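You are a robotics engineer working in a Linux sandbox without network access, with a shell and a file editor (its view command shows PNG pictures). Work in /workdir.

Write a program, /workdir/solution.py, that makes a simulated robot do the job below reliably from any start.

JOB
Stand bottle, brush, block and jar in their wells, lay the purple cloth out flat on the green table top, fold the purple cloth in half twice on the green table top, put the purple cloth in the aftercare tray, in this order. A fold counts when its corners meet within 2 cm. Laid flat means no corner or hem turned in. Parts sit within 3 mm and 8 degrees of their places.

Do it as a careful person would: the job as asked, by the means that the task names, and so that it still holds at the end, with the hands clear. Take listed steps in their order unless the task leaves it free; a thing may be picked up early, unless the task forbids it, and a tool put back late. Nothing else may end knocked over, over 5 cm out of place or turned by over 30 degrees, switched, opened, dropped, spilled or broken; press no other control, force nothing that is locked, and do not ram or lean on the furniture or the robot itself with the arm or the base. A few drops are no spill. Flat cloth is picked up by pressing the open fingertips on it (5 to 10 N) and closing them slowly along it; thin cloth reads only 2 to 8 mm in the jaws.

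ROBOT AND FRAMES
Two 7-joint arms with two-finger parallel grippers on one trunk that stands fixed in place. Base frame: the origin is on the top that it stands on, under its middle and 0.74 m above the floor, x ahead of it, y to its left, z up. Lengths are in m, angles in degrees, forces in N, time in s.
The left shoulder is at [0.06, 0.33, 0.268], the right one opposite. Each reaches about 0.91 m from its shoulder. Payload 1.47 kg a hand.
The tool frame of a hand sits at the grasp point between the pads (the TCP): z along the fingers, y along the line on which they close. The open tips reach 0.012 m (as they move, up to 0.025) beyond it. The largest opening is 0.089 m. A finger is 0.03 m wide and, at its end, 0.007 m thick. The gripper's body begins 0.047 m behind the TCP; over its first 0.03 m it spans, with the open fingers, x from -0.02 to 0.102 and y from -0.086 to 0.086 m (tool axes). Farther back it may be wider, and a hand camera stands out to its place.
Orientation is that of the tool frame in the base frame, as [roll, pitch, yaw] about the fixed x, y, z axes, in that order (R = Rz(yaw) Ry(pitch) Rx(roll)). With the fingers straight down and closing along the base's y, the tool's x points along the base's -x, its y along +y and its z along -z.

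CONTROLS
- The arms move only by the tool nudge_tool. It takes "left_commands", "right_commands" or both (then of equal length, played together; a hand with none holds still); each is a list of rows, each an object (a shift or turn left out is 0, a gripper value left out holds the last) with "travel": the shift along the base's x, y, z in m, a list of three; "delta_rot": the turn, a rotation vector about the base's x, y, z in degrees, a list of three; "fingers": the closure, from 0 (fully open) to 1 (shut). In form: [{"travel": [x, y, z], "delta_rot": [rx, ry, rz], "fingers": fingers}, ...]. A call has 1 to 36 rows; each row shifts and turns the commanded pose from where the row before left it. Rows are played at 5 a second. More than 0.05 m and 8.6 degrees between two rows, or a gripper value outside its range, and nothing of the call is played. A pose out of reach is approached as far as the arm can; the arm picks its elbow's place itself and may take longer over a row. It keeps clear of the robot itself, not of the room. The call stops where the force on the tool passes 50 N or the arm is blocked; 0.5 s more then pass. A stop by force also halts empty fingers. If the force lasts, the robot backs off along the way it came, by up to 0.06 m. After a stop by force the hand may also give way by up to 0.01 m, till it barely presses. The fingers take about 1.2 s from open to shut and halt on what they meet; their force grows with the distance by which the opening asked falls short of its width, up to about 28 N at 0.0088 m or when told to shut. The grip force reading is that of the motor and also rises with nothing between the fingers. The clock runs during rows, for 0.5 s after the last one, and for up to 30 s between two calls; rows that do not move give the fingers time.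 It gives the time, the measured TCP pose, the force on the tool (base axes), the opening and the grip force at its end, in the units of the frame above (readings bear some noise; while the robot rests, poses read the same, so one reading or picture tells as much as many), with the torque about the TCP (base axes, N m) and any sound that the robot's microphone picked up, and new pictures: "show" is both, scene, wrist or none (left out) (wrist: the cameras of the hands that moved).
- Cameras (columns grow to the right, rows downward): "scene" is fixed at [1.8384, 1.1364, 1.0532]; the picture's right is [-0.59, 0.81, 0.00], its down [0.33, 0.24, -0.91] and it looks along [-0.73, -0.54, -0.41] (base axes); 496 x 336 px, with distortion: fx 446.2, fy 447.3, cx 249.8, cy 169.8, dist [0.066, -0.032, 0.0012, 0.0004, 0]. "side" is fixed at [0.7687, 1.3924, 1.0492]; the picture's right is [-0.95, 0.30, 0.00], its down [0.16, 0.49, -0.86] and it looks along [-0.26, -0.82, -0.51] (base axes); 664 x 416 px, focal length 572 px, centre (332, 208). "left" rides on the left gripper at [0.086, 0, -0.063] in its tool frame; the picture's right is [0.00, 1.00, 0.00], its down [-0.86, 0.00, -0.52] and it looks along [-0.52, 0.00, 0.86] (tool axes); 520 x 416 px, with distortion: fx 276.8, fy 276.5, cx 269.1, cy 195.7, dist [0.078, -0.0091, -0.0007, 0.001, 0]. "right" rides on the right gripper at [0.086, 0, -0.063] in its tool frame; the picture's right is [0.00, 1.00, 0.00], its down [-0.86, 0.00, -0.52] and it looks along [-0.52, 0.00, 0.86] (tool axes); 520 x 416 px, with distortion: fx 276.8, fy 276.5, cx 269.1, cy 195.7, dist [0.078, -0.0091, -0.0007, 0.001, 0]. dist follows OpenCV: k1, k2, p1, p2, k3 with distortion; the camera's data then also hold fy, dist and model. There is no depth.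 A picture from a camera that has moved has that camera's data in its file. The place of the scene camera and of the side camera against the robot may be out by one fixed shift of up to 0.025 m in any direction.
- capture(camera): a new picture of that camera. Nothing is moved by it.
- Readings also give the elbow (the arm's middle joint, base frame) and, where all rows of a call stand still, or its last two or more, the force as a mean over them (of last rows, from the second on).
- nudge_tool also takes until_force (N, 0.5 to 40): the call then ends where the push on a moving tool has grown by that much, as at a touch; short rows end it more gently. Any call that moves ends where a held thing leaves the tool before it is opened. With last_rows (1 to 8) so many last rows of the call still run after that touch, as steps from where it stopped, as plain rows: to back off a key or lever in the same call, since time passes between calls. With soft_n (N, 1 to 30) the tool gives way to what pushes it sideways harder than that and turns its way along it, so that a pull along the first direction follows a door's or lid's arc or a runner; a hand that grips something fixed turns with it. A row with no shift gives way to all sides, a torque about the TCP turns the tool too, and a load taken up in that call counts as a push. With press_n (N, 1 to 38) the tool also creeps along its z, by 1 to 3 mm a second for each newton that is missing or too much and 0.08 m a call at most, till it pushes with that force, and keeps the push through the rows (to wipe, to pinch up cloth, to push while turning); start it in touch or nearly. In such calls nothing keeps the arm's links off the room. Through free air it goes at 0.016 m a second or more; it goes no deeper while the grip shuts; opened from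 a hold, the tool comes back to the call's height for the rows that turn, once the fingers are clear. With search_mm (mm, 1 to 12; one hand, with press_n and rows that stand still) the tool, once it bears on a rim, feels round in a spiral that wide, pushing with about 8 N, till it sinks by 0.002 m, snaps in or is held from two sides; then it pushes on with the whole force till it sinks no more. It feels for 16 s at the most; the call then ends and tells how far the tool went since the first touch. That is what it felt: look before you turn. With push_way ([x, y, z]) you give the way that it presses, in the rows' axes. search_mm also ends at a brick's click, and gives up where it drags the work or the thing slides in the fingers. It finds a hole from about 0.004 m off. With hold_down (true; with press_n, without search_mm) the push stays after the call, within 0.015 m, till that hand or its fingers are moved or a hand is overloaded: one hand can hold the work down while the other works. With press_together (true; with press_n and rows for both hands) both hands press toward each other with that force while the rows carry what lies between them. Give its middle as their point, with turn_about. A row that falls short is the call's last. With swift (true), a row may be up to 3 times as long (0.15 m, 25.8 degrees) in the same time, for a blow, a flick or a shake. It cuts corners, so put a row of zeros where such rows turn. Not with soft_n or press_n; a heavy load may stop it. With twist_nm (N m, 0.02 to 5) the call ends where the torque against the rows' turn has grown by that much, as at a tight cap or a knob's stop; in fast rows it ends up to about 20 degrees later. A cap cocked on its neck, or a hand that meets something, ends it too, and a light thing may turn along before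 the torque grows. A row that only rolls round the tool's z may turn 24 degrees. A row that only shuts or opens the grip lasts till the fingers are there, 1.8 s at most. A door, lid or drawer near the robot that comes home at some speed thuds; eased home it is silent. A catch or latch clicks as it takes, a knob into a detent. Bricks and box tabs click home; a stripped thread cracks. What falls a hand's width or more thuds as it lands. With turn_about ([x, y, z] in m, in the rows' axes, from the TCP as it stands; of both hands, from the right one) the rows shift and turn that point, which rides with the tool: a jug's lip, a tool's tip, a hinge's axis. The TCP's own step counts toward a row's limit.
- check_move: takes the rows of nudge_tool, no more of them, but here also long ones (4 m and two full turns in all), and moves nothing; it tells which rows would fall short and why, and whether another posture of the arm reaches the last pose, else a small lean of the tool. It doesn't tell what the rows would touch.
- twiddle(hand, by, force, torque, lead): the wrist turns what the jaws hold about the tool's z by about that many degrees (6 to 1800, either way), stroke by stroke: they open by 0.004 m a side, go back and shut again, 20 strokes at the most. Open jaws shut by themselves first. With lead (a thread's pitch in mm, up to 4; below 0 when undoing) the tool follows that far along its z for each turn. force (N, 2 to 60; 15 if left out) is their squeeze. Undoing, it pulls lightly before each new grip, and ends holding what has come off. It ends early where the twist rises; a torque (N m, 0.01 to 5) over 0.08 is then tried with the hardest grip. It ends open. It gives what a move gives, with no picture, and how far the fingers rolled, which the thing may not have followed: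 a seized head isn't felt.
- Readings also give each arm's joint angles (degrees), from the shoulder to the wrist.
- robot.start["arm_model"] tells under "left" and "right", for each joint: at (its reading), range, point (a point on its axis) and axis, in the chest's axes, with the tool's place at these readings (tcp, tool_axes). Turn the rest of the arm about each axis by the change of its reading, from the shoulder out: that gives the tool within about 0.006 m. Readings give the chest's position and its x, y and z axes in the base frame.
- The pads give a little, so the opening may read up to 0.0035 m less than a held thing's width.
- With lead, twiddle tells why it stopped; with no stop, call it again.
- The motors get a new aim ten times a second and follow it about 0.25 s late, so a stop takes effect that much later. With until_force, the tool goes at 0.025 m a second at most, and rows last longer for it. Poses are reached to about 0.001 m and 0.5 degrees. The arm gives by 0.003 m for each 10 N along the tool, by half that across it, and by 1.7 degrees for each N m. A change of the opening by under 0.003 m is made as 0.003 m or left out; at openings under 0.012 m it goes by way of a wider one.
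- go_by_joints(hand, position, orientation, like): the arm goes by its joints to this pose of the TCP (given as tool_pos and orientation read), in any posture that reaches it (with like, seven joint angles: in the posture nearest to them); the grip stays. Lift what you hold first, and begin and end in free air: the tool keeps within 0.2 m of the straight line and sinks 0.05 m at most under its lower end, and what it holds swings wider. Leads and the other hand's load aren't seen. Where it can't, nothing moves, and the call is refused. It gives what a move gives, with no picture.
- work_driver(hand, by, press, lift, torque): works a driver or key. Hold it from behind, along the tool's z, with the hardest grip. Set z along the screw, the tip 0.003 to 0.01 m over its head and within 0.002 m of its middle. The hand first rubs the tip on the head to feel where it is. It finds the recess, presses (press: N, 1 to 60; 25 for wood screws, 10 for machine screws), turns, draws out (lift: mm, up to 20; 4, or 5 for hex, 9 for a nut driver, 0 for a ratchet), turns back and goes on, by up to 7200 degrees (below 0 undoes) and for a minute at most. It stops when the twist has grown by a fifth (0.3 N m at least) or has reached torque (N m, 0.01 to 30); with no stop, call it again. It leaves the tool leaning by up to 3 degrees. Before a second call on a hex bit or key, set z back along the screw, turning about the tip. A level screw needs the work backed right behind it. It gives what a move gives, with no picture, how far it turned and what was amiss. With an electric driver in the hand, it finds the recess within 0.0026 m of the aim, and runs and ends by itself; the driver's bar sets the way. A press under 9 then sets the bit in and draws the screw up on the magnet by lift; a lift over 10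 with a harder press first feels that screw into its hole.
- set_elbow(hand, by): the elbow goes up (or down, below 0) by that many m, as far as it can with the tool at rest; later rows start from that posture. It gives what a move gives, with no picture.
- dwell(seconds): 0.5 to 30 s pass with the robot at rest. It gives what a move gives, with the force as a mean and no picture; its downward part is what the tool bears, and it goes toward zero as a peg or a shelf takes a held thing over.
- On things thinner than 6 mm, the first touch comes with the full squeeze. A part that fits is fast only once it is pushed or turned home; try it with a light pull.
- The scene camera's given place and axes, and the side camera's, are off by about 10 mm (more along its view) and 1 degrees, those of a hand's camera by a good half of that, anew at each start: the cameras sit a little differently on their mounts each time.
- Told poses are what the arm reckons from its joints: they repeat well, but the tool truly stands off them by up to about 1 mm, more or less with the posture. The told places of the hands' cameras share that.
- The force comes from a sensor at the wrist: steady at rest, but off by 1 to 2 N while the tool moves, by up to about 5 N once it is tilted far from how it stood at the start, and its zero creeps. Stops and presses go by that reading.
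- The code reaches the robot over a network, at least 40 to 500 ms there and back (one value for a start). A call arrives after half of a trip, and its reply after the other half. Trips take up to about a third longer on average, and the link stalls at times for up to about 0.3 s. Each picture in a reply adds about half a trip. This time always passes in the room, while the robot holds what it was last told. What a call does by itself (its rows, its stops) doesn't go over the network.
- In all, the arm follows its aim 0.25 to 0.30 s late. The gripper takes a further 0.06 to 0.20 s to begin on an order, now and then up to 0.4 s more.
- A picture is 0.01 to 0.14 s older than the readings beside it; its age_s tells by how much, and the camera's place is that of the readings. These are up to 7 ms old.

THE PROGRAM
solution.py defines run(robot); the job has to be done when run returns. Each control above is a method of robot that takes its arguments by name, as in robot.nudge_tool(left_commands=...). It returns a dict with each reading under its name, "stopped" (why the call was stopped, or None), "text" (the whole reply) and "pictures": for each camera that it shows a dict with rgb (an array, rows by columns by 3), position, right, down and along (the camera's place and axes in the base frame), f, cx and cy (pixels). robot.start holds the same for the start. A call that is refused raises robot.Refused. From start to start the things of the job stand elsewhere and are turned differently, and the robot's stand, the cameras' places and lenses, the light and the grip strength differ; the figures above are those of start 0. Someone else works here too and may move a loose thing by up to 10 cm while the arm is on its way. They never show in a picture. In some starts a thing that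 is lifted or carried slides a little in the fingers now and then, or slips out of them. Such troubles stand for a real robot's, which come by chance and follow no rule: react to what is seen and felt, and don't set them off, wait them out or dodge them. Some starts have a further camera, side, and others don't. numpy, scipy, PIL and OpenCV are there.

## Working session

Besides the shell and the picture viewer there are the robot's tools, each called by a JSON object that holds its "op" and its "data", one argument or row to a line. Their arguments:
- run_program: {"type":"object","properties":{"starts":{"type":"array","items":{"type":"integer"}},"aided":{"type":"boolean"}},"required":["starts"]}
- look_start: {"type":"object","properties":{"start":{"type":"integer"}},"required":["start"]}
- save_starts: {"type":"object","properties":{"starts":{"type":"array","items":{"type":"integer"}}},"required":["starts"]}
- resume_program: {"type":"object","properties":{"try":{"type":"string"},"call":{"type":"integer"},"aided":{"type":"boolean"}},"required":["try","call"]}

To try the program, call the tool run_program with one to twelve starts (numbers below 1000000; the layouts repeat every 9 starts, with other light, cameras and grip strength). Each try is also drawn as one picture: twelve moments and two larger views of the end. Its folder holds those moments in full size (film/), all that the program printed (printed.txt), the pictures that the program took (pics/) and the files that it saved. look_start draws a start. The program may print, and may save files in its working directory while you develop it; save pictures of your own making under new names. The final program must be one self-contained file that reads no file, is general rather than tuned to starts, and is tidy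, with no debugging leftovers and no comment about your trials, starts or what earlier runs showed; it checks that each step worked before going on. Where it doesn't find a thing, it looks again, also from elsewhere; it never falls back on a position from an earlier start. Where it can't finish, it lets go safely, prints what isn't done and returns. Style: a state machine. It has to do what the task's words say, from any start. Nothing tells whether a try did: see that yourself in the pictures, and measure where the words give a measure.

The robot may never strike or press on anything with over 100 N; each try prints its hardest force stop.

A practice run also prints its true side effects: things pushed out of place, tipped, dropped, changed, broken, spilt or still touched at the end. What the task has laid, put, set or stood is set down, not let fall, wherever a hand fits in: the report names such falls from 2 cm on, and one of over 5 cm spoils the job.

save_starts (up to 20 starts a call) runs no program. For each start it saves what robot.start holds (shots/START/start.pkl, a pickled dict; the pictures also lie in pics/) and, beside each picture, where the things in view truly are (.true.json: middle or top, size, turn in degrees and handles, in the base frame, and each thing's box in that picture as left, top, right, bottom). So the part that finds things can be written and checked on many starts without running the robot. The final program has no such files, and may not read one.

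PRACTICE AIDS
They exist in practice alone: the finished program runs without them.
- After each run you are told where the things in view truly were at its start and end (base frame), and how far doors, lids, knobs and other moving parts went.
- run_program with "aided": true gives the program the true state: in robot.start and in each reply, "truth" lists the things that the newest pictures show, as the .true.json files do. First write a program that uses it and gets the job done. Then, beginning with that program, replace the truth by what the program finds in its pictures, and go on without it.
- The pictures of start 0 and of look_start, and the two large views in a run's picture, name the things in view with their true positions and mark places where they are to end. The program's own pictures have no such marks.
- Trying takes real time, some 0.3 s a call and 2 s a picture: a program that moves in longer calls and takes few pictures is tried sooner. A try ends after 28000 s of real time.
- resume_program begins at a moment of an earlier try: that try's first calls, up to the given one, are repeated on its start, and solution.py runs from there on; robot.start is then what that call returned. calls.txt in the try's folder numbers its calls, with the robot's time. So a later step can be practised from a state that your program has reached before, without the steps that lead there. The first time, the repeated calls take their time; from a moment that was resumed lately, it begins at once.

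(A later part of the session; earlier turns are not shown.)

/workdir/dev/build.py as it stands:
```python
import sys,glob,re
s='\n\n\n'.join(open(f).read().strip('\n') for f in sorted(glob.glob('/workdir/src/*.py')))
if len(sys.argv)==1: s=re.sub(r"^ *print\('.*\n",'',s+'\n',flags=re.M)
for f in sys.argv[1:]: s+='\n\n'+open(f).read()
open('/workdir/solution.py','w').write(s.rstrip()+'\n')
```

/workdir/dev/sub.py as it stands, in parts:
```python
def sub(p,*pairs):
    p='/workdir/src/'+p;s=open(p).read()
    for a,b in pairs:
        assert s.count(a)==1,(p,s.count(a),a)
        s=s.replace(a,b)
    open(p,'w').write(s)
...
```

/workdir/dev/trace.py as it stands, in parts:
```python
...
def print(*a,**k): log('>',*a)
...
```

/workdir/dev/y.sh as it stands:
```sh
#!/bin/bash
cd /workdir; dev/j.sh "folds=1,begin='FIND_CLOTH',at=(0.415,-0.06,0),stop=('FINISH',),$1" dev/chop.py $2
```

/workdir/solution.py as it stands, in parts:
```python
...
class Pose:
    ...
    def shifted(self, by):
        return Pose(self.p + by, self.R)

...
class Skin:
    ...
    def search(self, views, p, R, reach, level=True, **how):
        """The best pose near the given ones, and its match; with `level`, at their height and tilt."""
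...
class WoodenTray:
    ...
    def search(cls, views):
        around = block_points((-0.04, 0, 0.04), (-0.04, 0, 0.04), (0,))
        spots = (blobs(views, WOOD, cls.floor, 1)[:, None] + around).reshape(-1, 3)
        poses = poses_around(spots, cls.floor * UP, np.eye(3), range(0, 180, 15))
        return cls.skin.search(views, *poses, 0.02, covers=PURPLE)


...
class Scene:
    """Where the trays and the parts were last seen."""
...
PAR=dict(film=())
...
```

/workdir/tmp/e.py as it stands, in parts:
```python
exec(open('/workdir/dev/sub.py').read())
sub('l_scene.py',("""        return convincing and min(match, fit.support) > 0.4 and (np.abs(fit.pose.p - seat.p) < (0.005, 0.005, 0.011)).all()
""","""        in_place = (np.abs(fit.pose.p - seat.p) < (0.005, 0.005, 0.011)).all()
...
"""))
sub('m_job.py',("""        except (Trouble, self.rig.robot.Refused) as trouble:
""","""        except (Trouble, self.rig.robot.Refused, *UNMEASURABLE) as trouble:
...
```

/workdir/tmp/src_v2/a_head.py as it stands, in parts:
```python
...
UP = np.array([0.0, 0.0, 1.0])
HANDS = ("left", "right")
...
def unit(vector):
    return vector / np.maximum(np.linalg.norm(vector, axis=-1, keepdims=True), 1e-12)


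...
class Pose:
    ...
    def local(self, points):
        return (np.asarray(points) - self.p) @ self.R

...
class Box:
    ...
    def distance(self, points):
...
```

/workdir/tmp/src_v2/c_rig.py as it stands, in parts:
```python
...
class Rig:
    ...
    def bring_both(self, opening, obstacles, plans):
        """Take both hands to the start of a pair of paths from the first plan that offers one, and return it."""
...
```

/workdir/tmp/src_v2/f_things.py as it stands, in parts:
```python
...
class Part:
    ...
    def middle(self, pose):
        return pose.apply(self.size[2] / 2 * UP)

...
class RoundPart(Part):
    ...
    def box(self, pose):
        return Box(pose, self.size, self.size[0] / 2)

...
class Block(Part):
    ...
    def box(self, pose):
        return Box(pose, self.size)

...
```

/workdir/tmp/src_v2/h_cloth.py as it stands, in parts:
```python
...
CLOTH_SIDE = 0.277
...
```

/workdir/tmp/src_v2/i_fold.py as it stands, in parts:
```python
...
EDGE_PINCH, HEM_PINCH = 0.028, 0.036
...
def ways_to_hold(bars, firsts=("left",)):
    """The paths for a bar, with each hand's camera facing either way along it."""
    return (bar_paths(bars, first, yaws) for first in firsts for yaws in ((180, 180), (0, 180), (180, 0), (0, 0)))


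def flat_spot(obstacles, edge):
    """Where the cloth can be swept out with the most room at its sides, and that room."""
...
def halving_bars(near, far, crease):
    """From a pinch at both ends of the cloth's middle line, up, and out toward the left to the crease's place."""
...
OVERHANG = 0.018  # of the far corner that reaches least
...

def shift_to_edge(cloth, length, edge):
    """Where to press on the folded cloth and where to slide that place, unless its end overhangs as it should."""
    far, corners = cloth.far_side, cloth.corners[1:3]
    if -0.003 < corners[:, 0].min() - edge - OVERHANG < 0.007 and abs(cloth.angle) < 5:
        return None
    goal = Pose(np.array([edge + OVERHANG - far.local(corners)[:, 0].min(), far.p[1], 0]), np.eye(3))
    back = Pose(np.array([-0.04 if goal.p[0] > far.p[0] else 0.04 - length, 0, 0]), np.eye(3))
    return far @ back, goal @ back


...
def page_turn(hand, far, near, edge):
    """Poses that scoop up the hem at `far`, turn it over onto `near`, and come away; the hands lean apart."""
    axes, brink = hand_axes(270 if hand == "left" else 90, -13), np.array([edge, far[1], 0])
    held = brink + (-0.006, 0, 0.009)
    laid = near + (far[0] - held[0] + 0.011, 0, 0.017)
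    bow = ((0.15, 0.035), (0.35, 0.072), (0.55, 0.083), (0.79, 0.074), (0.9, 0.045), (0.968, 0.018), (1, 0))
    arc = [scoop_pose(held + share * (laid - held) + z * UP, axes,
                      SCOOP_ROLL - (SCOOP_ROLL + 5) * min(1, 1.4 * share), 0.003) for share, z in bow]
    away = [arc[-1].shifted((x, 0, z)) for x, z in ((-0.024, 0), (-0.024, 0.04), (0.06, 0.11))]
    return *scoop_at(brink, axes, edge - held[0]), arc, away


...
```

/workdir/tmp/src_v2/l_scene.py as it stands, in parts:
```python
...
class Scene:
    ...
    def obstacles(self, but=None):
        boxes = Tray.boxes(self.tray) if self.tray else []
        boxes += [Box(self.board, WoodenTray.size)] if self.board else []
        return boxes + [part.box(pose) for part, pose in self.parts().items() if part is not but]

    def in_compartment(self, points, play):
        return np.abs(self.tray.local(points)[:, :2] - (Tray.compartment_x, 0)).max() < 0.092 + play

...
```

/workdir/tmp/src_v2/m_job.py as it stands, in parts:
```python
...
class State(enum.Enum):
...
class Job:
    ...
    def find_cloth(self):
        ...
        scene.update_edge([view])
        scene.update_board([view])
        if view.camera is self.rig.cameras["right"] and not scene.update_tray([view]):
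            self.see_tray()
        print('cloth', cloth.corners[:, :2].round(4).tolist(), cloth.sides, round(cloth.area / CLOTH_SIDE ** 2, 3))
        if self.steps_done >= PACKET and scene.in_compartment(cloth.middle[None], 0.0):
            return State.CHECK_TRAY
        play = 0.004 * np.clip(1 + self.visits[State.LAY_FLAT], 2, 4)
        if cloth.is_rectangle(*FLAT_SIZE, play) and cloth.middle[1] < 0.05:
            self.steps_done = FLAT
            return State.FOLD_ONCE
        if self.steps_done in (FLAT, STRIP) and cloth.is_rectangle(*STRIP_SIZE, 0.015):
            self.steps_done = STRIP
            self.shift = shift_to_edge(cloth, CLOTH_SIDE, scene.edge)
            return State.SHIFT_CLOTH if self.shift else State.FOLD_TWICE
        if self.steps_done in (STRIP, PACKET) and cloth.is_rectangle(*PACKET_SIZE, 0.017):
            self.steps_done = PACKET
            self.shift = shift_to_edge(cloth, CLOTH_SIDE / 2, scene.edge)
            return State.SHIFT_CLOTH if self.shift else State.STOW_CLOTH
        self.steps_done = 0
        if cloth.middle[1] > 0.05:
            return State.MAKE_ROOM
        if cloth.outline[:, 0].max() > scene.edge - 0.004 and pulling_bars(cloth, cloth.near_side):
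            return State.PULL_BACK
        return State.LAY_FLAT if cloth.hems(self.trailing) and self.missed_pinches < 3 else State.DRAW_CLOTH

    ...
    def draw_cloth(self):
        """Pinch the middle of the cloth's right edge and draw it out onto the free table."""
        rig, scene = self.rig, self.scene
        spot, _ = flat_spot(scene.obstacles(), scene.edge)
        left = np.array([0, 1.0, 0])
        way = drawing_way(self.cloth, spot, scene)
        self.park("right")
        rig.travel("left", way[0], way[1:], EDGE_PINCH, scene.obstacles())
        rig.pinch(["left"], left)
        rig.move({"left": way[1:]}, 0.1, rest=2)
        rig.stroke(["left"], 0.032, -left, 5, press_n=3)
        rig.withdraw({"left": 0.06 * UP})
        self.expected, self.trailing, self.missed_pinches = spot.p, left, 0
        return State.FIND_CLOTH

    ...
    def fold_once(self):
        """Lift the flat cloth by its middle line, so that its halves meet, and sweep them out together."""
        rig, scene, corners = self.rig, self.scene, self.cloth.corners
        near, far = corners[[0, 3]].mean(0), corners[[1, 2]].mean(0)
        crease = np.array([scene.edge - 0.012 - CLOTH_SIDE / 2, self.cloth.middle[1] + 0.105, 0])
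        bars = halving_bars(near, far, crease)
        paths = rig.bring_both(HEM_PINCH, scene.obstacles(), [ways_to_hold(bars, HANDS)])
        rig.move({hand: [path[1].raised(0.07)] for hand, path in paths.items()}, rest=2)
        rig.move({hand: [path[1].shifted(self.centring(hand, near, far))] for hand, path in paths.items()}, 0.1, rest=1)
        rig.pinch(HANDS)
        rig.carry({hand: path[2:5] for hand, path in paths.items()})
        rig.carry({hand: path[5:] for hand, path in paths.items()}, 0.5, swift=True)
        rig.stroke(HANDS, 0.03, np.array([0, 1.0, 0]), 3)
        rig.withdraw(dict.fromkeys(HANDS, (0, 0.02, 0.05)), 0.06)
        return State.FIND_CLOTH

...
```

```bash
cd /workdir && python3 - <<'E'
exec(open('dev/sub.py').read())
sub('i_fold.py',
('''def shift_to_edge(cloth, length, edge):
    """Where to press on the folded cloth and where to slide that place, unless its end overhangs as it should."""
    far, corners = cloth.far_side, cloth.corners[1:3]
    if -0.003 < corners[:, 0].min() - edge - OVERHANG < 0.007 and abs(cloth.angle) < 5:
        return None
    goal = Pose(np.array([edge + OVERHANG - far.local(corners)[:, 0].min(), far.p[1], 0]), np.eye(3))
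    back = Pose(np.array([-0.04 if goal.p[0] > far.p[0] else 0.04 - length, 0, 0]), np.eye(3))
    return far @ back, goal @ back
''','''def shift_to_edge(cloth, length, edge, spot):
    """Where to press on the folded cloth and where to slide that place, unless its end overhangs as it should."""
    far, corners, lane = cloth.far_side, cloth.corners[1:3], spot.p[1] + 0.053
    in_lane = abs(far.p[1] - lane) < 0.025
    if in_lane and -0.003 < corners[:, 0].min() - edge - OVERHANG < 0.007 and abs(cloth.angle) < 5:
        return None
    goal = np.array([edge + OVERHANG - far.local(corners)[:, 0].min(), far.p[1] if in_lane else lane, 0])
    lead = (length / 2 - 0.04) * unit(goal - far.p)[0]
    back = Pose(np.array([lead - length / 2, 0, 0]), np.eye(3))
    return far @ back, Pose(goal, np.eye(3)) @ back
'''),
('far[0] - held[0] + 0.011','far[0] - held[0] + 0.013'))
sub('l_scene.py',
('''    def in_compartment(self''','''    def free_spot(self):
        return flat_spot(self.obstacles(), self.edge)[0]

    def off_the_trays(self, points):
        return all(box.distance(points + 0.009 * UP).min() > -0.002 for box in self.obstacles())

    def in_compartment(self'''))
sub('m_job.py',
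('play) and cloth.middle[1] < 0.05:','play) and scene.off_the_trays(cloth.outline):'),
('shift_to_edge(cloth, CLOTH_SIDE, scene.edge)','shift_to_edge(cloth, CLOTH_SIDE, scene.edge, scene.free_spot())'),
('shift_to_edge(cloth, CLOTH_SIDE / 2, scene.edge)','shift_to_edge(cloth, CLOTH_SIDE / 2, scene.edge, scene.free_spot())'),
('''        crease = np.array([scene.edge - 0.012 - CLOTH_SIDE / 2, self.cloth.middle[1] + 0.105, 0])
        bars = halving_bars(near, far, crease)
        paths = rig.bring_both(HEM_PINCH, scene.obstacles(), [ways_to_hold(bars, HANDS)])
''','''        crease = np.array([scene.edge - 0.012 - CLOTH_SIDE / 2, scene.free_spot().p[1] + 0.105, 0])
        try:
            paths = rig.bring_both(HEM_PINCH, scene.obstacles(), [ways_to_hold(halving_bars(near, far, crease), HANDS)])
        except OutOfReach:
            return State.LAY_FLAT
'''))
s=open('src/m_job.py').read()
print(s.count('spot, _ = flat_spot(scene.obstacles(), scene.edge)'))
open('src/m_job.py','w').write(s.replace('spot, _ = flat_spot(scene.obstacles(), scene.edge)','spot = scene.free_spot()'))
E
cat dev/chop.py dev/prep.py; python3 dev/prep.py 131_start200; dev/j.sh "folds=-1,begin='FIND_CLOTH',at=(0.35,-0.1,0)"
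```

```text
3
_play2=Rig.play
def play(self,rows,**o):
    if self.robot.tag not in PAR.get('chop',()) or min(self.pose(h).p[2] for h in rows)>0.11: return _play2(self,rows,**o)
    n=max(map(len,rows.values()));k=PAR.get('k',5);r=None
    for a in range(0,n,k):
        r=_play2(self,{h:(v+[{}]*n)[a:min(a+k,n)] for h,v in rows.items()},**o)
        for h in PAR.get('cams',('right',)): self.robot.capture(camera=h)
        c=self.robot.truth and tr_get(self.robot.truth,'purple cloth')
        if c: log('  corners',(np.array(c['own_corners'])*1000).round().astype(int).tolist())
        if r: break
    return r
Rig.play=play
# prep.py RUN.. : what a resumed job needs (camera mounts, tints, trays) -> tmp/prep_START.pkl
exec(open('/workdir/dev/data.py').read())
for run in sys.argv[1:]:
    V=views_of(run,only=set(range(24)));out={}
    for hand,thing in (('left',WoodenTray),('right',Tray)):
        S=[v for v in V if v.hand==hand and v.tag=='SURVEY'][:2]
        p=calibrate_on(S,thing);out[hand]=(S[0].camera.mount,S[0].camera.tint,p.p,p.R,S[0].camera.seat.p,S[0].camera.seat.R)
    pickle.dump(out,open('/workdir/tmp/prep_%s.pkl'%run.split('start')[1],'wb'))
```

{"op": "resume_program", "data": {
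  "try": "131_start200",
  "call": 176,
  "aided": true
}}

```text
start 200: the program ran to its end; ended at 749 s after 131 calls; force stops 0; side effects: none; picture: runs/132_start200/film.png
truly, at the start (base frame, m): aftercare tray middle [0.357, -0.382, 0.014], turned 88.0 degrees; chain wash bottle middle [0.359, -0.16, 0.04], turned 76.0 degrees; chain brush middle [0.26, -0.176, 0.038], turned 77.0 degrees; buffing block middle [0.353, -0.112, 0.03], turned 113.0 degrees; polish jar middle [0.442, -0.112, 0.021], turned 86.0 degrees; purple cloth middle [0.341, 0.232, 0.013], its own corners [[0.453, 0.169, 0.001], [0.467, 0.329, 0.003], [0.196, 0.301, 0.001], [0.205, 0.143, 0.007]], 61% lying open; green table top top [0.185, -0.072, 0.0], turned -90.0 degrees; aftercare tray top [0.389, -0.383, 0.004], turned -92.0 degrees; wooden tray middle [0.245, 0.145, 0.009], turned 82.0 degrees
truly, at the end (base frame, m): aftercare tray middle [0.36, -0.383, 0.014], turned 88.0 degrees; chain wash bottle middle [0.267, -0.447, 0.044], turned 76.0 degrees; chain brush middle [0.267, -0.405, 0.042], turned 33.0 degrees; buffing block middle [0.269, -0.368, 0.034], turned 87.0 degrees; polish jar middle [0.27, -0.318, 0.025], turned 86.0 degrees; purple cloth middle [0.401, -0.392, 0.008], its own corners [[0.339, -0.322, 0.005], [0.338, -0.324, 0.007], [0.335, -0.325, 0.008], [0.336, -0.331, 0.015]], 27% lying open; green table top top [0.185, -0.072, 0.0], turned -90.0 degrees; aftercare tray top [0.392, -0.384, 0.004], turned -92.0 degrees; wooden tray middle [0.245, 0.129, 0.009], turned 82.0 degrees; battery pack middle [0.27, 0.468, 0.025], turned 90.0 degrees; red lead middle [0.385, 0.538, 0.003]; yellow lead middle [0.465, 0.538, 0.003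]; lens stand middle [0.269, 0.57, 0.055], turned 90.0 degrees
```

```bash
cd /workdir; python3 dev/sum.py 132; grep -E "^(STATE|> TRUE|> pair|> [A-Z]|> cloth|> hems|> pinch)|STOP" runs/132_start200/log.txt | cut -c1-230; python3 dev/top.py 132_start200:8
```

```text
132_start200 L2 .LX.L.P.1.h.(8)2.h.(16)Tc(14)!
      1 x LAY_FLAT: the fingers have not caught the cloth
STATE FIND_CLOTH 431.0 n 0
> cloth [[0.2127, -0.2266], [0.486, -0.2382], [0.4903, 0.0359], [0.2194, 0.0478]] [0.2736 0.2742 0.2713 0.2744] 0.948
> hems [(np.float64(0.016), [0.214, -0.228], [0.219, 0.048]), (np.float64(0.018), [0.219, 0.048], [0.49, 0.036]), (np.float64(0.02), [0.49, 0.036], [0.486, -0.238])]
> TRUE cloth [[211, -229, 1], [488, -241, 2], [494, 39, 1], [225, 43, 19]] dist [277, 390, 273, 280, 387, 270] {'lies_open': 0.97}
STATE LAY_FLAT 433.3 n 2
> hems [(np.float64(0.016), [0.214, -0.228], [0.219, 0.048]), (np.float64(0.018), [0.219, 0.048], [0.49, 0.036]), (np.float64(0.02), [0.49, 0.036], [0.486, -0.238])]
> pair 0.008
> pair 0.04477940490645101
  #6 444s nudge {'until_force': 4.8999999999999995} l p[0.2348, 0.0138, 0.0346] F[0.6, -0.3, 0.5] w0.0365 q[73, 3, -12, 152, 2, 25, 57] STOP stopped in row 3 (left hand): the force on the tool changed by as much as was asked 
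  #7 447s nudge {'until_force': 4.8999999999999995} r p[0.4724, 0.0049, 0.0249] F[0.6, 0.0, 1.2] w0.0360 q[28, 29, 12, 114, -10, 37, 48] STOP stopped in row 6 (right hand): the force on the tool changed by as much as was asked 
> pinched [0.0, 0.0029]
> LAY_FLAT: the fingers have not caught the cloth
STATE LET_GO 451.8 n 10
STATE FIND_CLOTH 462.4 n 17
> cloth [[0.2166, -0.2264], [0.4901, -0.2346], [0.4925, 0.0154], [0.222, 0.0327]] [0.2736 0.25   0.2711 0.2591] 0.885
> hems [(np.float64(0.018), [0.222, 0.033], [0.493, 0.015]), (np.float64(0.025), [0.49, -0.235], [0.217, -0.226]), (np.float64(0.034), [0.217, -0.226], [0.222, 0.033])]
> TRUE cloth [[215, -228, 1], [492, -237, 2], [497, 18, 1], [226, 30, 19]] dist [277, 374, 259, 255, 377, 272] {'lies_open': 0.92}
STATE LAY_FLAT 468.4 n 20
> hems [(np.float64(0.018), [0.222, 0.033], [0.493, 0.015]), (np.float64(0.025), [0.49, -0.235], [0.217, -0.226]), (np.float64(0.034), [0.217, -0.226], [0.222, 0.033])]
> pair 0.03890953661596367
  #24 480s nudge {'until_force': 4.8999999999999995} l p[0.2404, -0.0106, 0.026] F[0.4, -0.3, 1.6] w0.0360 q[85, 9, -22, 147, 8, 25, 53] STOP stopped in row 6 (left hand): the force on the tool changed by as much as was asked 
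  #25 482s nudge {'until_force': 4.8999999999999995} r p[0.4699, -0.0243, 0.0251] F[0.0, 0.0, 0.7] w0.0360 q[25, 27, 12, 119, -10, 35, 48] STOP stopped in row 6 (right hand): the force on the tool changed by as much as was asked 
> pinched [0.0029, 0.0036]
STATE FIND_CLOTH 501.6 n 32
> cloth [[0.3938, -0.2851], [0.5449, -0.2894], [0.5458, -0.0135], [0.3916, -0.012]] [0.1512 0.2758 0.1542 0.2731] 0.541
> TRUE cloth [[390, -10, 1], [394, -286, 2], [543, -282, -123], [562, -16, -119]] dist [276, 336, 210, 195, 340, 267] {'lies_open': 0.59}
STATE PULL_BACK 510.0 n 35
> pair 0.008
> pair 0.022837841224683138
  #42 530s nudge {'until_force': 3.5} l p[0.3984, -0.0296, 0.0266] F[0.4, -0.4, 1.2] w0.0024 q[72, 26, -26, 122, 19, 35, 124] STOP stopped in row 4 (left hand): the force on the tool changed by as much as was asked 
  #43 531s nudge {'until_force': 3.5} r p[0.4009, -0.2695, 0.0269] F[-0.1, 0.6, 1.1] w0.0019 q[-118, -46, 110, 129, -121, -51, 43] STOP stopped in row 3 (right hand): the force on the tool changed by as much as was asked 
STATE FIND_CLOTH 540.3 n 46
> cloth [[0.2401, -0.2675], [0.5161, -0.2789], [0.5266, -0.0051], [0.251, 0.0074]] [0.2762 0.2739 0.2759 0.2751] 0.993
> TRUE cloth [[249, 8, 1], [240, -270, 2], [518, -282, 1], [529, -5, 3]] dist [278, 396, 280, 278, 392, 277] {'lies_open': 1.0}
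STATE FOLD_ONCE 550.6 n 52
> pair 0.02951690467271314
  #64 573s nudge {'until_force': 4.8999999999999995} l p[0.2555, -0.1327, 0.0265] F[0.0, -0.2, 1.0] w0.0365 q[8, 50, 65, 117, -58, 54, 103] STOP stopped in row 5 (left hand): the force on the tool changed by as much as was asked 
  #65 575s nudge {'until_force': 4.8999999999999995} r p[0.5108, -0.1439, 0.0256] F[0.1, 0.1, 1.0] w0.0355 q[-24, 34, 48, 122, -39, 41, 52] STOP stopped in row 5 (right hand): the force on the tool changed by as much as was asked 
> pinched [0.0024, 0.0024]
STATE FIND_CLOTH 598.5 n 72
> cloth [[0.2559, -0.1563], [0.5314, -0.1561], [0.5393, -0.0181], [0.2581, -0.019]] [0.2755 0.1383 0.2812 0.1373] 0.511
> TRUE cloth [[253, -157, 1], [256, -158, 4], [533, -158, 3], [534, -156, 1]] dist [4, 280, 281, 277, 278, 3] {'lies_open': 0.52}
STATE SHIFT_CLOTH 610.8 n 79
  #82 619s nudge {'until_force': 3.5} r p[0.4939, -0.0898, 0.02] F[0.1, 0.5, 1.1] w0.0708 q[-14, 34, 44, 121, -38, 40, 55] STOP stopped in row 8 (right hand): the force on the tool changed by as much as was asked 
STATE FIND_CLOTH 625.6 n 85
> cloth [[0.2841, -0.156], [0.5619, -0.1605], [0.5612, -0.0217], [0.2868, -0.0205]] [0.2778 0.1388 0.2744 0.1356] 0.501
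> TRUE cloth [[282, -157, 1], [285, -158, 4], [563, -160, -1], [560, -157, -8]] dist [4, 281, 278, 278, 275, 8] {'lies_open': 0.52}
STATE FOLD_TWICE 628.5 n 87
> cloth [[0.2839, -0.1564], [0.5634, -0.1601], [0.5604, -0.0226], [0.2875, -0.0212]] mean
> pair 0.019560949766032995
STATE FIND_CLOTH 675.0 n 100
> cloth [[0.2836, -0.16], [0.4142, -0.1751], [0.4195, -0.0352], [0.2843, -0.0257]] [0.1314 0.14   0.1356 0.1342] 0.254
> TRUE cloth [[280, -156, 1], [283, -157, 3], [284, -160, 4], [290, -158, 12]] dist [4, 6, 15, 3, 11, 10] {'lies_open': 0.27}
STATE SHIFT_CLOTH 682.9 n 103
  #106 691s nudge {'until_force': 3.5} r p[0.3856, -0.1019, 0.0224] F[0.0, -0.2, 2.5] w0.0691 q[-8, 14, 41, 144, -22, 27, 55] STOP stopped in row 8 (right hand): the force on the tool changed by as much as was asked 
STATE FIND_CLOTH 699.8 n 109
> cloth [[0.4288, -0.1679], [0.5633, -0.1793], [0.5606, -0.0358], [0.4292, -0.0331]] [0.1349 0.1435 0.1315 0.1348] 0.258
> TRUE cloth [[426, -165, 1], [429, -167, 3], [430, -169, 4], [437, -168, 12]] dist [4, 6, 16, 2, 12, 11] {'lies_open': 0.27}
STATE STOW_CLOTH 702.8 n 111
STATE CHECK_TRAY 735.4 n 120
> cloth [[0.3242, -0.455], [0.4647, -0.4568], [0.4649, -0.3214], [0.336, -0.3249]] [0.1404 0.1353 0.129  0.1305] 0.254
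> TRUE cloth [[339, -322, 5], [338, -324, 7], [335, -325, 8], [336, -331, 15]] dist [3, 6, 14, 3, 11, 9] {'lies_open': 0.27}
STATE FINISH 748.8 n 129
> The job is done.
```

View /workdir/runs/132_start200/film.png

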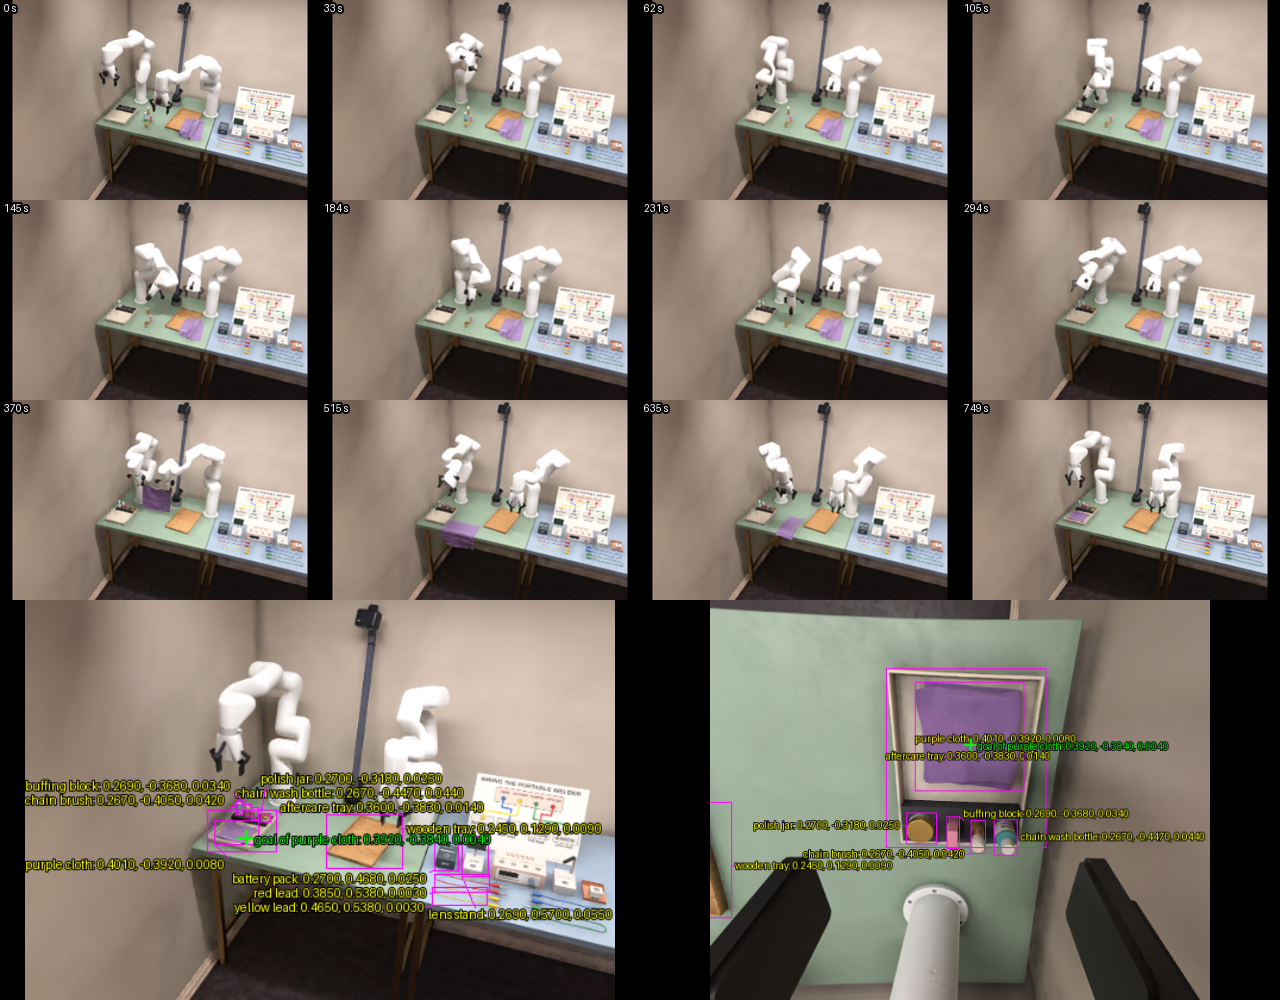

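View /workdir/tmp/m.png

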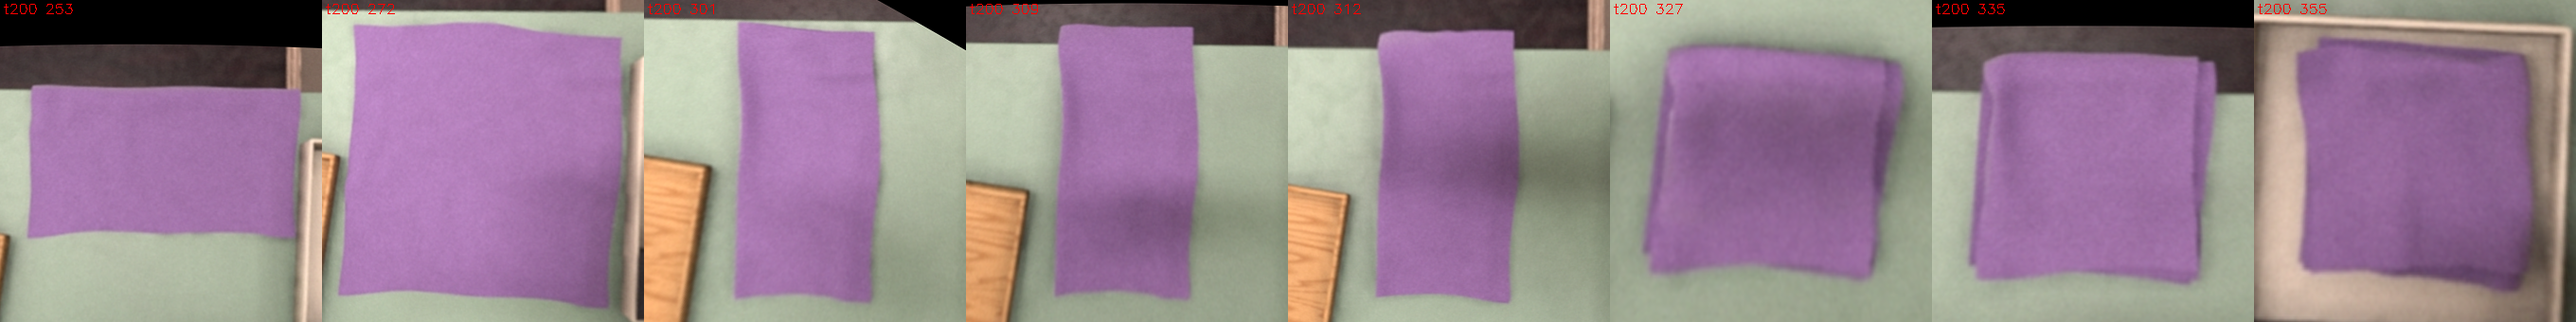

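```bash
cd /workdir && awk '/STATE FOLD_TWICE/{f=1} /STATE SHIFT/{if(f)exit} f' runs/132_start200/log.txt | cut -c1-260; echo; awk '/STATE FOLD_TWICE/{f=1} /STATE SHIFT/{if(f)exit} f' runs/131_start209/log.txt | cut -c1-260
```

```text
STATE FOLD_TWICE 628.5 n 87
  #88 635s nudge  r p[0.4741, -0.0924, 0.2988] F[-0.3, 0.6, -0.2] w0.0888 q[-16, 23, 53, 84, -6, 98, -143]  
  #89 capture right FOLD_TWICE
> other [[-0.0003, -0.0008], [0.0031, 0.0009], [-0.0016, -0.0017], [0.0013, -0.0015]]
> edge 1.0 49 0.543773358260792
> cloth [[0.2839, -0.1564], [0.5634, -0.1601], [0.5604, -0.0226], [0.2875, -0.0212]] mean
> edge 1 99 0.5436985234654134
> pair 0.019560949766032995
  #90 646s nudge  r p[0.5438, -0.148, 0.1978] F[-0.4, 0.3, -0.4] w0.0029 q[-21, 28, 44, 93, -3, 79, 107]  
  #91 647s nudge  r p[0.5465, -0.1495, 0.1949] F[-0.2, 0.1, -0.4] w0.0029 q[-21, 28, 42, 94, 0, 78, 112]  
  #92 651s go_by  l p[0.5435, -0.0353, 0.1963] F[0.6, -0.5, 0.3] w0.0305 q[-118, -48, 124, 70, 55, 96, 101]  
  #93 653s nudge  l p[0.5436, -0.0366, 0.1965] F[0.4, -0.1, 0.1] w0.0024 q[-118, -48, 124, 70, 55, 96, 101]  
  #94 655s nudge  l p[0.5511, -0.0356, 0.0549] F[0.4, -0.3, 0.0] w0.0888 q[-133, -69, 133, 53, 63, 102, 102] r p[0.5538, -0.1495, 0.053] F[-0.3, 0.5, -0.5] w0.0888 q[-13, 52, 35, 81, -5, 81, 113]  
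  #95 659s nudge  l p[0.5205, -0.0359, 0.0014] F[0.0, -0.3, 0.1] w0.0888 q[-127, -68, 135, 66, 64, 94, 97] r p[0.5232, -0.15, 0.0002] F[-0.1, 0.4, -0.3] w0.0888 q[-15, 52, 35, 91, -7, 71, 113]  
  #96 662s nudge  l p[0.5089, -0.036, 0.0436] F[0.5, 0.0, 0.1] w0.0888 q[-124, -62, 132, 71, 62, 97, 98] r p[0.5112, -0.15, 0.0424] F[0.0, 0.2, -0.5] w0.0888 q[-18, 46, 38, 95, -5, 74, 114]  
  #97 664s nudge  l p[0.5509, -0.0335, 0.0317] F[-0.4, -0.6, 2.8] w0.0029 q[-133, -71, 134, 53, 64, 101, 102] r p[0.5532, -0.1526, 0.0291] F[-0.1, 0.5, -0.4] w0.0029 q[-13, 54, 35, 82, -7, 79, 113]  
> scooped [0.0029, 0.0029]
  #98 670s nudge  l p[0.3199, -0.028, 0.0421] F[-0.2, -3.1, 0.7] w0.0024 q[-53, -32, 111, 140, 71, 33, 90] r p[0.3149, -0.1557, 0.0406] F[-0.2, 3.3, -0.4] w0.0029 q[-16, -15, 58, 165, 64, 21, 72]  
  #99 672s nudge  l p[0.2963, -0.0271, 0.042] F[0.1, -0.1, -0.1] w0.0499 q[-47, -30, 109, 142, 71, 31, 93] r p[0.2918, -0.1565, 0.0402] F[0.1, 0.3, -0.3] w0.0504 q[-8, -19, 54, 169, 68, 22, 73]  
  #100 675s nudge  l p[0.3805, -0.0269, 0.152] F[0.4, -0.1, 0.1] w0.0499 q[-47, -27, 89, 131, 48, 46, 101] r p[0.3756, -0.1561, 0.1509] F[0.0, 0.3, -0.1] w0.0504 q[-19, -29, 44, 153, 42, 47, 83]  
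STATE FIND_CLOTH 675.0 n 100
  #101 679s nudge  l p[0.4004, 0.2604, 0.2201] F[0.5, -0.1, -0.3] w0.0499 q[-27, -28, 34, 140, 17, 65, -3]  
  #102 683s nudge  r p[0.4592, -0.0931, 0.3184] F[0.1, 0.3, 0.0] w0.0883 q[-14, -9, 43, 110, 4, 72, 27]  
  #103 capture right FIND_CLOTH
> edge 1.0 81 0.5433540786871055
> cloth [[0.2836, -0.16], [0.4142, -0.1751], [0.4195, -0.0352], [0.2843, -0.0257]] [0.1314 0.14   0.1356 0.1342] 0.254
> TRUE cloth [[280, -156, 1], [283, -157, 3], [284, -160, 4], [290, -158, 12]] dist [4, 6, 15, 3, 11, 10] {'lies_open': 0.27}

STATE FOLD_TWICE 414.2 n 171
  #172 421s nudge  r p[0.4713, -0.0727, 0.2998] F[-0.2, -0.1, 0.2] w0.0888 q[-16, 26, 58, 82, -9, 99, -139]  
  #173 capture right FOLD_TWICE
> other [[0.0024, -0.0015], [0.0006, -0.0017], [-0.0009, 0.0013], [0.0012, -0.0001]]
> edge 1.0 49 0.5444902321345447
> cloth [[0.2834, -0.1397], [0.5605, -0.1447], [0.562, -0.0028], [0.2845, -0.0051]] mean
> edge 1 99 0.5446187413451615
> pair 0.01701697802307887
  #174 428s go_by  r p[0.5442, -0.1334, 0.1964] F[0.1, 0.2, 0.2] w0.0888 q[3, 23, 14, 93, 12, 79, 105]  
  #175 430s nudge  r p[0.5451, -0.1342, 0.1964] F[0.1, 0.1, 0.2] w0.0032 q[3, 23, 14, 93, 12, 79, 105]  
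  #176 433s go_by  l p[0.4897, 0.1364, 0.2071] F[-0.8, 0.1, 0.0] w0.0296 q[-49, 30, 71, 108, 2, 73, 71]  
  #177 435s go_by  l p[0.5263, 0.0716, 0.1715] F[-0.8, 0.1, 0.0] w0.0296 q[-11, 33, 36, 91, 10, 77, 94]  
  #178 436s go_by  l p[0.5447, -0.0208, 0.1961] F[-0.7, 0.0, -0.2] w0.0296 q[25, 35, 4, 75, 18, 81, 116]  
  #179 438s nudge  l p[0.5443, -0.0209, 0.1969] F[-0.8, 0.4, -0.3] w0.0036 q[25, 34, 4, 75, 18, 80, 117]  
  #180 440s nudge  l p[0.5519, -0.0208, 0.055] F[-0.7, 0.2, 0.1] w0.0884 q[23, 58, 6, 60, 21, 86, 114] r p[0.5523, -0.1343, 0.0542] F[0.3, 0.0, 0.1] w0.0888 q[3, 47, 14, 81, 11, 81, 105]  
  #181 444s nudge  l p[0.5211, -0.021, 0.0024] F[-0.4, 0.2, -0.2] w0.0884 q[24, 56, 6, 72, 22, 75, 111] r p[0.5216, -0.1338, 0.0018] F[0.1, 0.2, 0.0] w0.0888 q[4, 46, 14, 91, 12, 72, 102]  
  #182 447s nudge  l p[0.509, -0.0215, 0.044] F[-0.5, 0.1, 0.0] w0.0888 q[24, 49, 6, 77, 23, 77, 112] r p[0.5095, -0.1339, 0.0439] F[0.1, -0.1, 0.0] w0.0888 q[3, 40, 14, 94, 13, 74, 103]  
  #183 450s nudge  l p[0.5509, -0.018, 0.0313] F[-0.8, -0.2, 0.4] w0.0029 q[23, 60, 5, 61, 21, 84, 113] r p[0.5515, -0.137, 0.0302] F[0.1, -0.2, 0.1] w0.0029 q[3, 49, 14, 82, 10, 78, 104]  
> scooped [0.0029, 0.0029]
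  #184 455s nudge  l p[0.3108, -0.0137, 0.0434] F[-0.5, -5.6, 0.4] w0.0029 q[42, 8, 12, 150, 14, 9, 130] r p[0.3098, -0.1371, 0.0429] F[0.6, 6.0, 0.2] w0.0029 q[19, -9, 24, 167, 49, 13, 85]  
  #185 457s nudge  l p[0.2874, -0.0106, 0.0414] F[-0.3, 0.2, -0.2] w0.0497 q[45, 6, 12, 153, 13, 8, 134] r p[0.2863, -0.1391, 0.0421] F[0.2, 0.0, 0.1] w0.0501 q[22, -13, 26, 170, 52, 14, 86]  
  #186 460s nudge  l p[0.3716, -0.0108, 0.1526] F[-0.3, 0.2, -0.2] w0.0497 q[39, -3, 7, 138, 11, 32, 127] r p[0.3697, -0.1385, 0.1517] F[0.2, 0.2, -0.3] w0.0501 q[6, -22, 23, 154, 29, 40, 96]  
STATE FIND_CLOTH 460.2 n 186
  #187 464s nudge  l p[0.401, 0.2598, 0.22] F[-0.5, 0.2, -0.1] w0.0497 q[33, -25, -19, 141, -9, 63, 20]  
  #188 468s nudge  r p[0.3721, -0.076, 0.301] F[0.4, 0.0, 0.1] w0.0888 q[18, -29, 24, 135, -2, 56, 41]  
  #189 capture right FIND_CLOTH
> edge 1.0 78 0.5447316277839405
> cloth [[0.2771, -0.1413], [0.4161, -0.1516], [0.4148, -0.008], [0.2761, -0.0039]] [0.1394 0.1436 0.1388 0.1374] 0.257
> TRUE cloth [[286, -145, 3], [275, -142, 3], [284, -145, 6], [286, -142, 1]] dist [11, 4, 4, 10, 11, 6] {'lies_open': 0.26}
```

```bash
cd /workdir && sed -i 's/far\[0\] - held\[0\] + 0.013/far[0] - held[0] + 0.012/' src/i_fold.py && cat > tmp/side.py <<'E'
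_fs=Scene.free_spot; N=[0]
def free_spot(self):
    N[0]+=1
    return _fs(self).shifted((0,-0.06,0)) if N[0] in (1,4) else _fs(self)
Scene.free_spot=free_spot
E
ls tmp/prep_1002.pkl; dev/y.sh "film=()" tmp/side.py; tail -5 solution.py
```

```text
tmp/prep_1002.pkl
_fs=Scene.free_spot; N=[0]
def free_spot(self):
    N[0]+=1
    return _fs(self).shifted((0,-0.06,0)) if N[0] in (1,4) else _fs(self)
Scene.free_spot=free_spot
```

{"op": "resume_program", "data": {
  "try": "122_start1002",
  "call": 174,
  "aided": true
}}

```text
start 1002: the program ran to its end; ended at 559 s after 94 calls; force stops 0; side effects: none; picture: runs/133_start1002/film.png
truly, at the start (base frame, m): aftercare tray middle [0.369, -0.384, 0.014], turned 89.0 degrees; chain wash bottle middle [0.346, -0.156, 0.04], turned 124.0 degrees; chain brush middle [0.2, -0.131, 0.038], turned 78.0 degrees; buffing block middle [0.333, -0.235, 0.03], turned 71.0 degrees; polish jar middle [0.481, -0.157, 0.021], turned 67.0 degrees; purple cloth middle [0.341, 0.231, 0.015], its own corners [[0.459, 0.182, 0.006], [0.465, 0.319, 0.023], [0.198, 0.301, 0.006], [0.205, 0.143, 0.007]], 60% lying open; green table top top [0.185, -0.073, 0.0], turned -90.0 degrees; aftercare tray top [0.401, -0.384, 0.004], turned -91.0 degrees; wooden tray middle [0.303, 0.222, 0.009], turned 91.0 degrees
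truly, at the end (base frame, m): aftercare tray middle [0.368, -0.385, 0.014], turned 89.0 degrees; chain wash bottle middle [0.274, -0.45, 0.044], turned 122.0 degrees; chain brush middle [0.276, -0.409, 0.042], turned 33.0 degrees; buffing block middle [0.276, -0.37, 0.034], turned 89.0 degrees; polish jar middle [0.277, -0.321, 0.025], turned 67.0 degrees; purple cloth middle [0.405, -0.385, 0.008], its own corners [[0.339, -0.314, 0.007], [0.344, -0.313, 0.009], [0.34, -0.32, 0.01], [0.344, -0.319, 0.005]], 26% lying open; green table top top [0.185, -0.073, 0.0], turned -90.0 degrees; aftercare tray top [0.4, -0.386, 0.004], turned -91.0 degrees; wooden tray middle [0.303, 0.222, 0.009], turned 91.0 degrees; battery pack middle [0.27, 0.468, 0.025], turned 90.0 degrees; red lead middle [0.385, 0.538, 0.003]; yellow lead middle [0.465, 0.538, 0.003]; lens stand middle [0.269, 0.57, 0.055], turned 90.0 degrees
```

```bash
cd /workdir; python3 dev/sum.py 133; grep -E "^(STATE|> TRUE|> [A-Z]|> cloth)" runs/133_start1002/log.txt | cut -c1-170; python3 dev/top.py 133_start1002:8
```

```text
133_start1002 L3 .h.h.h.h.h.(6)2.h.h.(10)Tc(8)!
STATE FIND_CLOTH 361.8 n 0
> cloth [[0.2761, -0.1204], [0.5569, -0.129], [0.561, 0.0137], [0.2809, 0.0138]] [0.2809 0.1427 0.2801 0.1343] 0.505
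> TRUE cloth [[274, -124, 4], [552, -128, 4], [555, -128, 0], [276, -120, 1]] dist [278, 281, 5, 5, 276, 279] {'lies_open': 0.53}
STATE SHIFT_CLOTH 363.2 n 2
STATE FIND_CLOTH 376.2 n 8
> cloth [[0.2842, -0.1774], [0.5636, -0.186], [0.5667, -0.0468], [0.2906, -0.0419]] [0.2795 0.1393 0.2761 0.1357] 0.501
> TRUE cloth [[280, -179, 4], [559, -185, 3], [561, -185, -4], [283, -175, 1]] dist [279, 281, 6, 7, 276, 278] {'lies_open': 0.52}
STATE SHIFT_CLOTH 379.0 n 10
STATE FIND_CLOTH 392.2 n 16
> cloth [[0.2851, -0.1238], [0.5612, -0.1271], [0.563, 0.015], [0.2879, 0.0127]] [0.276  0.1421 0.2751 0.1365] 0.501
> TRUE cloth [[283, -125, 4], [558, -126, 3], [560, -126, -4], [285, -122, 1]] dist [275, 277, 5, 7, 273, 275] {'lies_open': 0.52}
STATE SHIFT_CLOTH 394.8 n 18
STATE FIND_CLOTH 406.2 n 24
> cloth [[0.2861, -0.1215], [0.5631, -0.1266], [0.5663, 0.0135], [0.2881, 0.0126]] [0.2771 0.1401 0.2782 0.1341] 0.501
> TRUE cloth [[284, -124, 4], [560, -126, 2], [562, -127, -4], [286, -120, 1]] dist [276, 278, 5, 6, 274, 276] {'lies_open': 0.52}
STATE SHIFT_CLOTH 409.0 n 26
STATE FIND_CLOTH 422.3 n 32
> cloth [[0.2873, -0.1796], [0.5651, -0.186], [0.566, -0.0464], [0.2917, -0.044]] [0.2779 0.1395 0.2743 0.1357] 0.5
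> TRUE cloth [[284, -180, 4], [562, -184, 3], [564, -185, -5], [286, -177, 1]] dist [278, 280, 5, 8, 276, 278] {'lies_open': 0.52}
STATE SHIFT_CLOTH 425.0 n 34
STATE FIND_CLOTH 438.2 n 40
> cloth [[0.2865, -0.123], [0.5635, -0.1258], [0.5659, 0.013], [0.289, 0.0126]] [0.277  0.1388 0.2769 0.1356] 0.501
> TRUE cloth [[285, -125, 4], [559, -126, 2], [561, -126, -4], [287, -121, 1]] dist [274, 276, 5, 6, 272, 274] {'lies_open': 0.52}
STATE FOLD_TWICE 440.9 n 42
> cloth [[0.2866, -0.1229], [0.5626, -0.1269], [0.565, 0.014], [0.289, 0.0132]] mean
STATE FIND_CLOTH 477.8 n 55
> cloth [[0.2803, -0.1201], [0.419, -0.1368], [0.424, 0.0041], [0.2869, 0.0176]] [0.1397 0.141  0.1378 0.1378] 0.256
> TRUE cloth [[279, -123, 3], [277, -117, 4], [285, -123, 6], [283, -120, 1]] dist [6, 7, 5, 10, 7, 6] {'lies_open': 0.27}
STATE SHIFT_CLOTH 485.2 n 58
STATE FIND_CLOTH 500.4 n 64
> cloth [[0.4356, -0.1362], [0.5748, -0.1407], [0.5728, 0.0045], [0.4332, 0.0031]] [0.1393 0.1452 0.1396 0.1394] 0.263
> TRUE cloth [[434, -139, 3], [431, -133, 4], [440, -138, 6], [438, -135, 1]] dist [7, 7, 6, 10, 8, 6] {'lies_open': 0.29}
STATE SHIFT_CLOTH 503.3 n 66
STATE FIND_CLOTH 515.3 n 72
> cloth [[0.4261, -0.1366], [0.5687, -0.1397], [0.5619, 0.006], [0.4219, 0.0031]] [0.1426 0.1458 0.14   0.1397] 0.266
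> TRUE cloth [[423, -139, 3], [421, -133, 4], [430, -138, 6], [427, -135, 1]] dist [6, 8, 6, 10, 7, 7] {'lies_open': 0.28}
STATE STOW_CLOTH 518.0 n 74
STATE CHECK_TRAY 548.5 n 84
> cloth [[0.3345, -0.4528], [0.4705, -0.4557], [0.4802, -0.3165], [0.3429, -0.3158]] [0.1361 0.1396 0.1373 0.1373] 0.253
> TRUE cloth [[339, -314, 7], [344, -313, 9], [340, -320, 10], [344, -319, 5]] dist [5, 7, 7, 8, 7, 6] {'lies_open': 0.26}
STATE FINISH 559.2 n 92
```

```bash
cd /workdir && python3 dev/build.py && cat > dev/static.py <<'E'
import ast,re,collections
s=open('/workdir/solution.py').read();t=ast.parse(s)
print(len(s.split('\n')),'lines; long:',[i+1 for i,l in enumerate(s.split('\n')) if len(l)>120])
print('prints:',[l.strip() for l in s.split('\n') if 'print(' in l])
print('files:',re.findall(r'\bopen\(|pickle|imwrite|truth|PAR\b',s))
words=collections.Counter(re.findall(r'[A-Za-z_]\w*',s))
defs=[n.name for n in ast.walk(t) if isinstance(n,(ast.FunctionDef,ast.ClassDef))]+[x.id for n in ast.walk(t) if isinstance(n,ast.Assign) for g in n.targets for x in ast.walk(g) if isinstance(x,ast.Name)]
print('once:',sorted({d for d in defs if words[d]==1 and not words[d.upper()]}))
for f in ast.walk(t):
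    if isinstance(f,ast.FunctionDef):
        st={x.id for x in ast.walk(f) if isinstance(x,ast.Name) and isinstance(x.ctx,ast.Store)}|{a.arg for a in f.args.args}
        ld={x.id for x in ast.walk(f) if isinstance(x,ast.Name) and isinstance(x.ctx,ast.Load)}
        u=st-ld-{'_','self','cls'}
        if u: print('unused in',f.name,u)
print('words:',[l.strip()[:90] for l in s.split('\n') if re.search(r'(#|""").*\b(trial|earlier|run \d|tuned|debug|TODO|start \d)',l)])
E
python3 dev/static.py; python3 -c "import solution"
```

```text
2438 lines; long: []
prints: ['print(f"{state.name}: {trouble}")', 'print("Not done: " + ", ".join(undone) + "." if undone else "The job is done.")']
files: []
once: ['__matmul__']
words: []
```

```bash
cd /workdir && cp solution.py tmp/final_v2.py && rm -rf tmp/src_v2 && cp -r src tmp/src_v2
```

```text
(no output)
```

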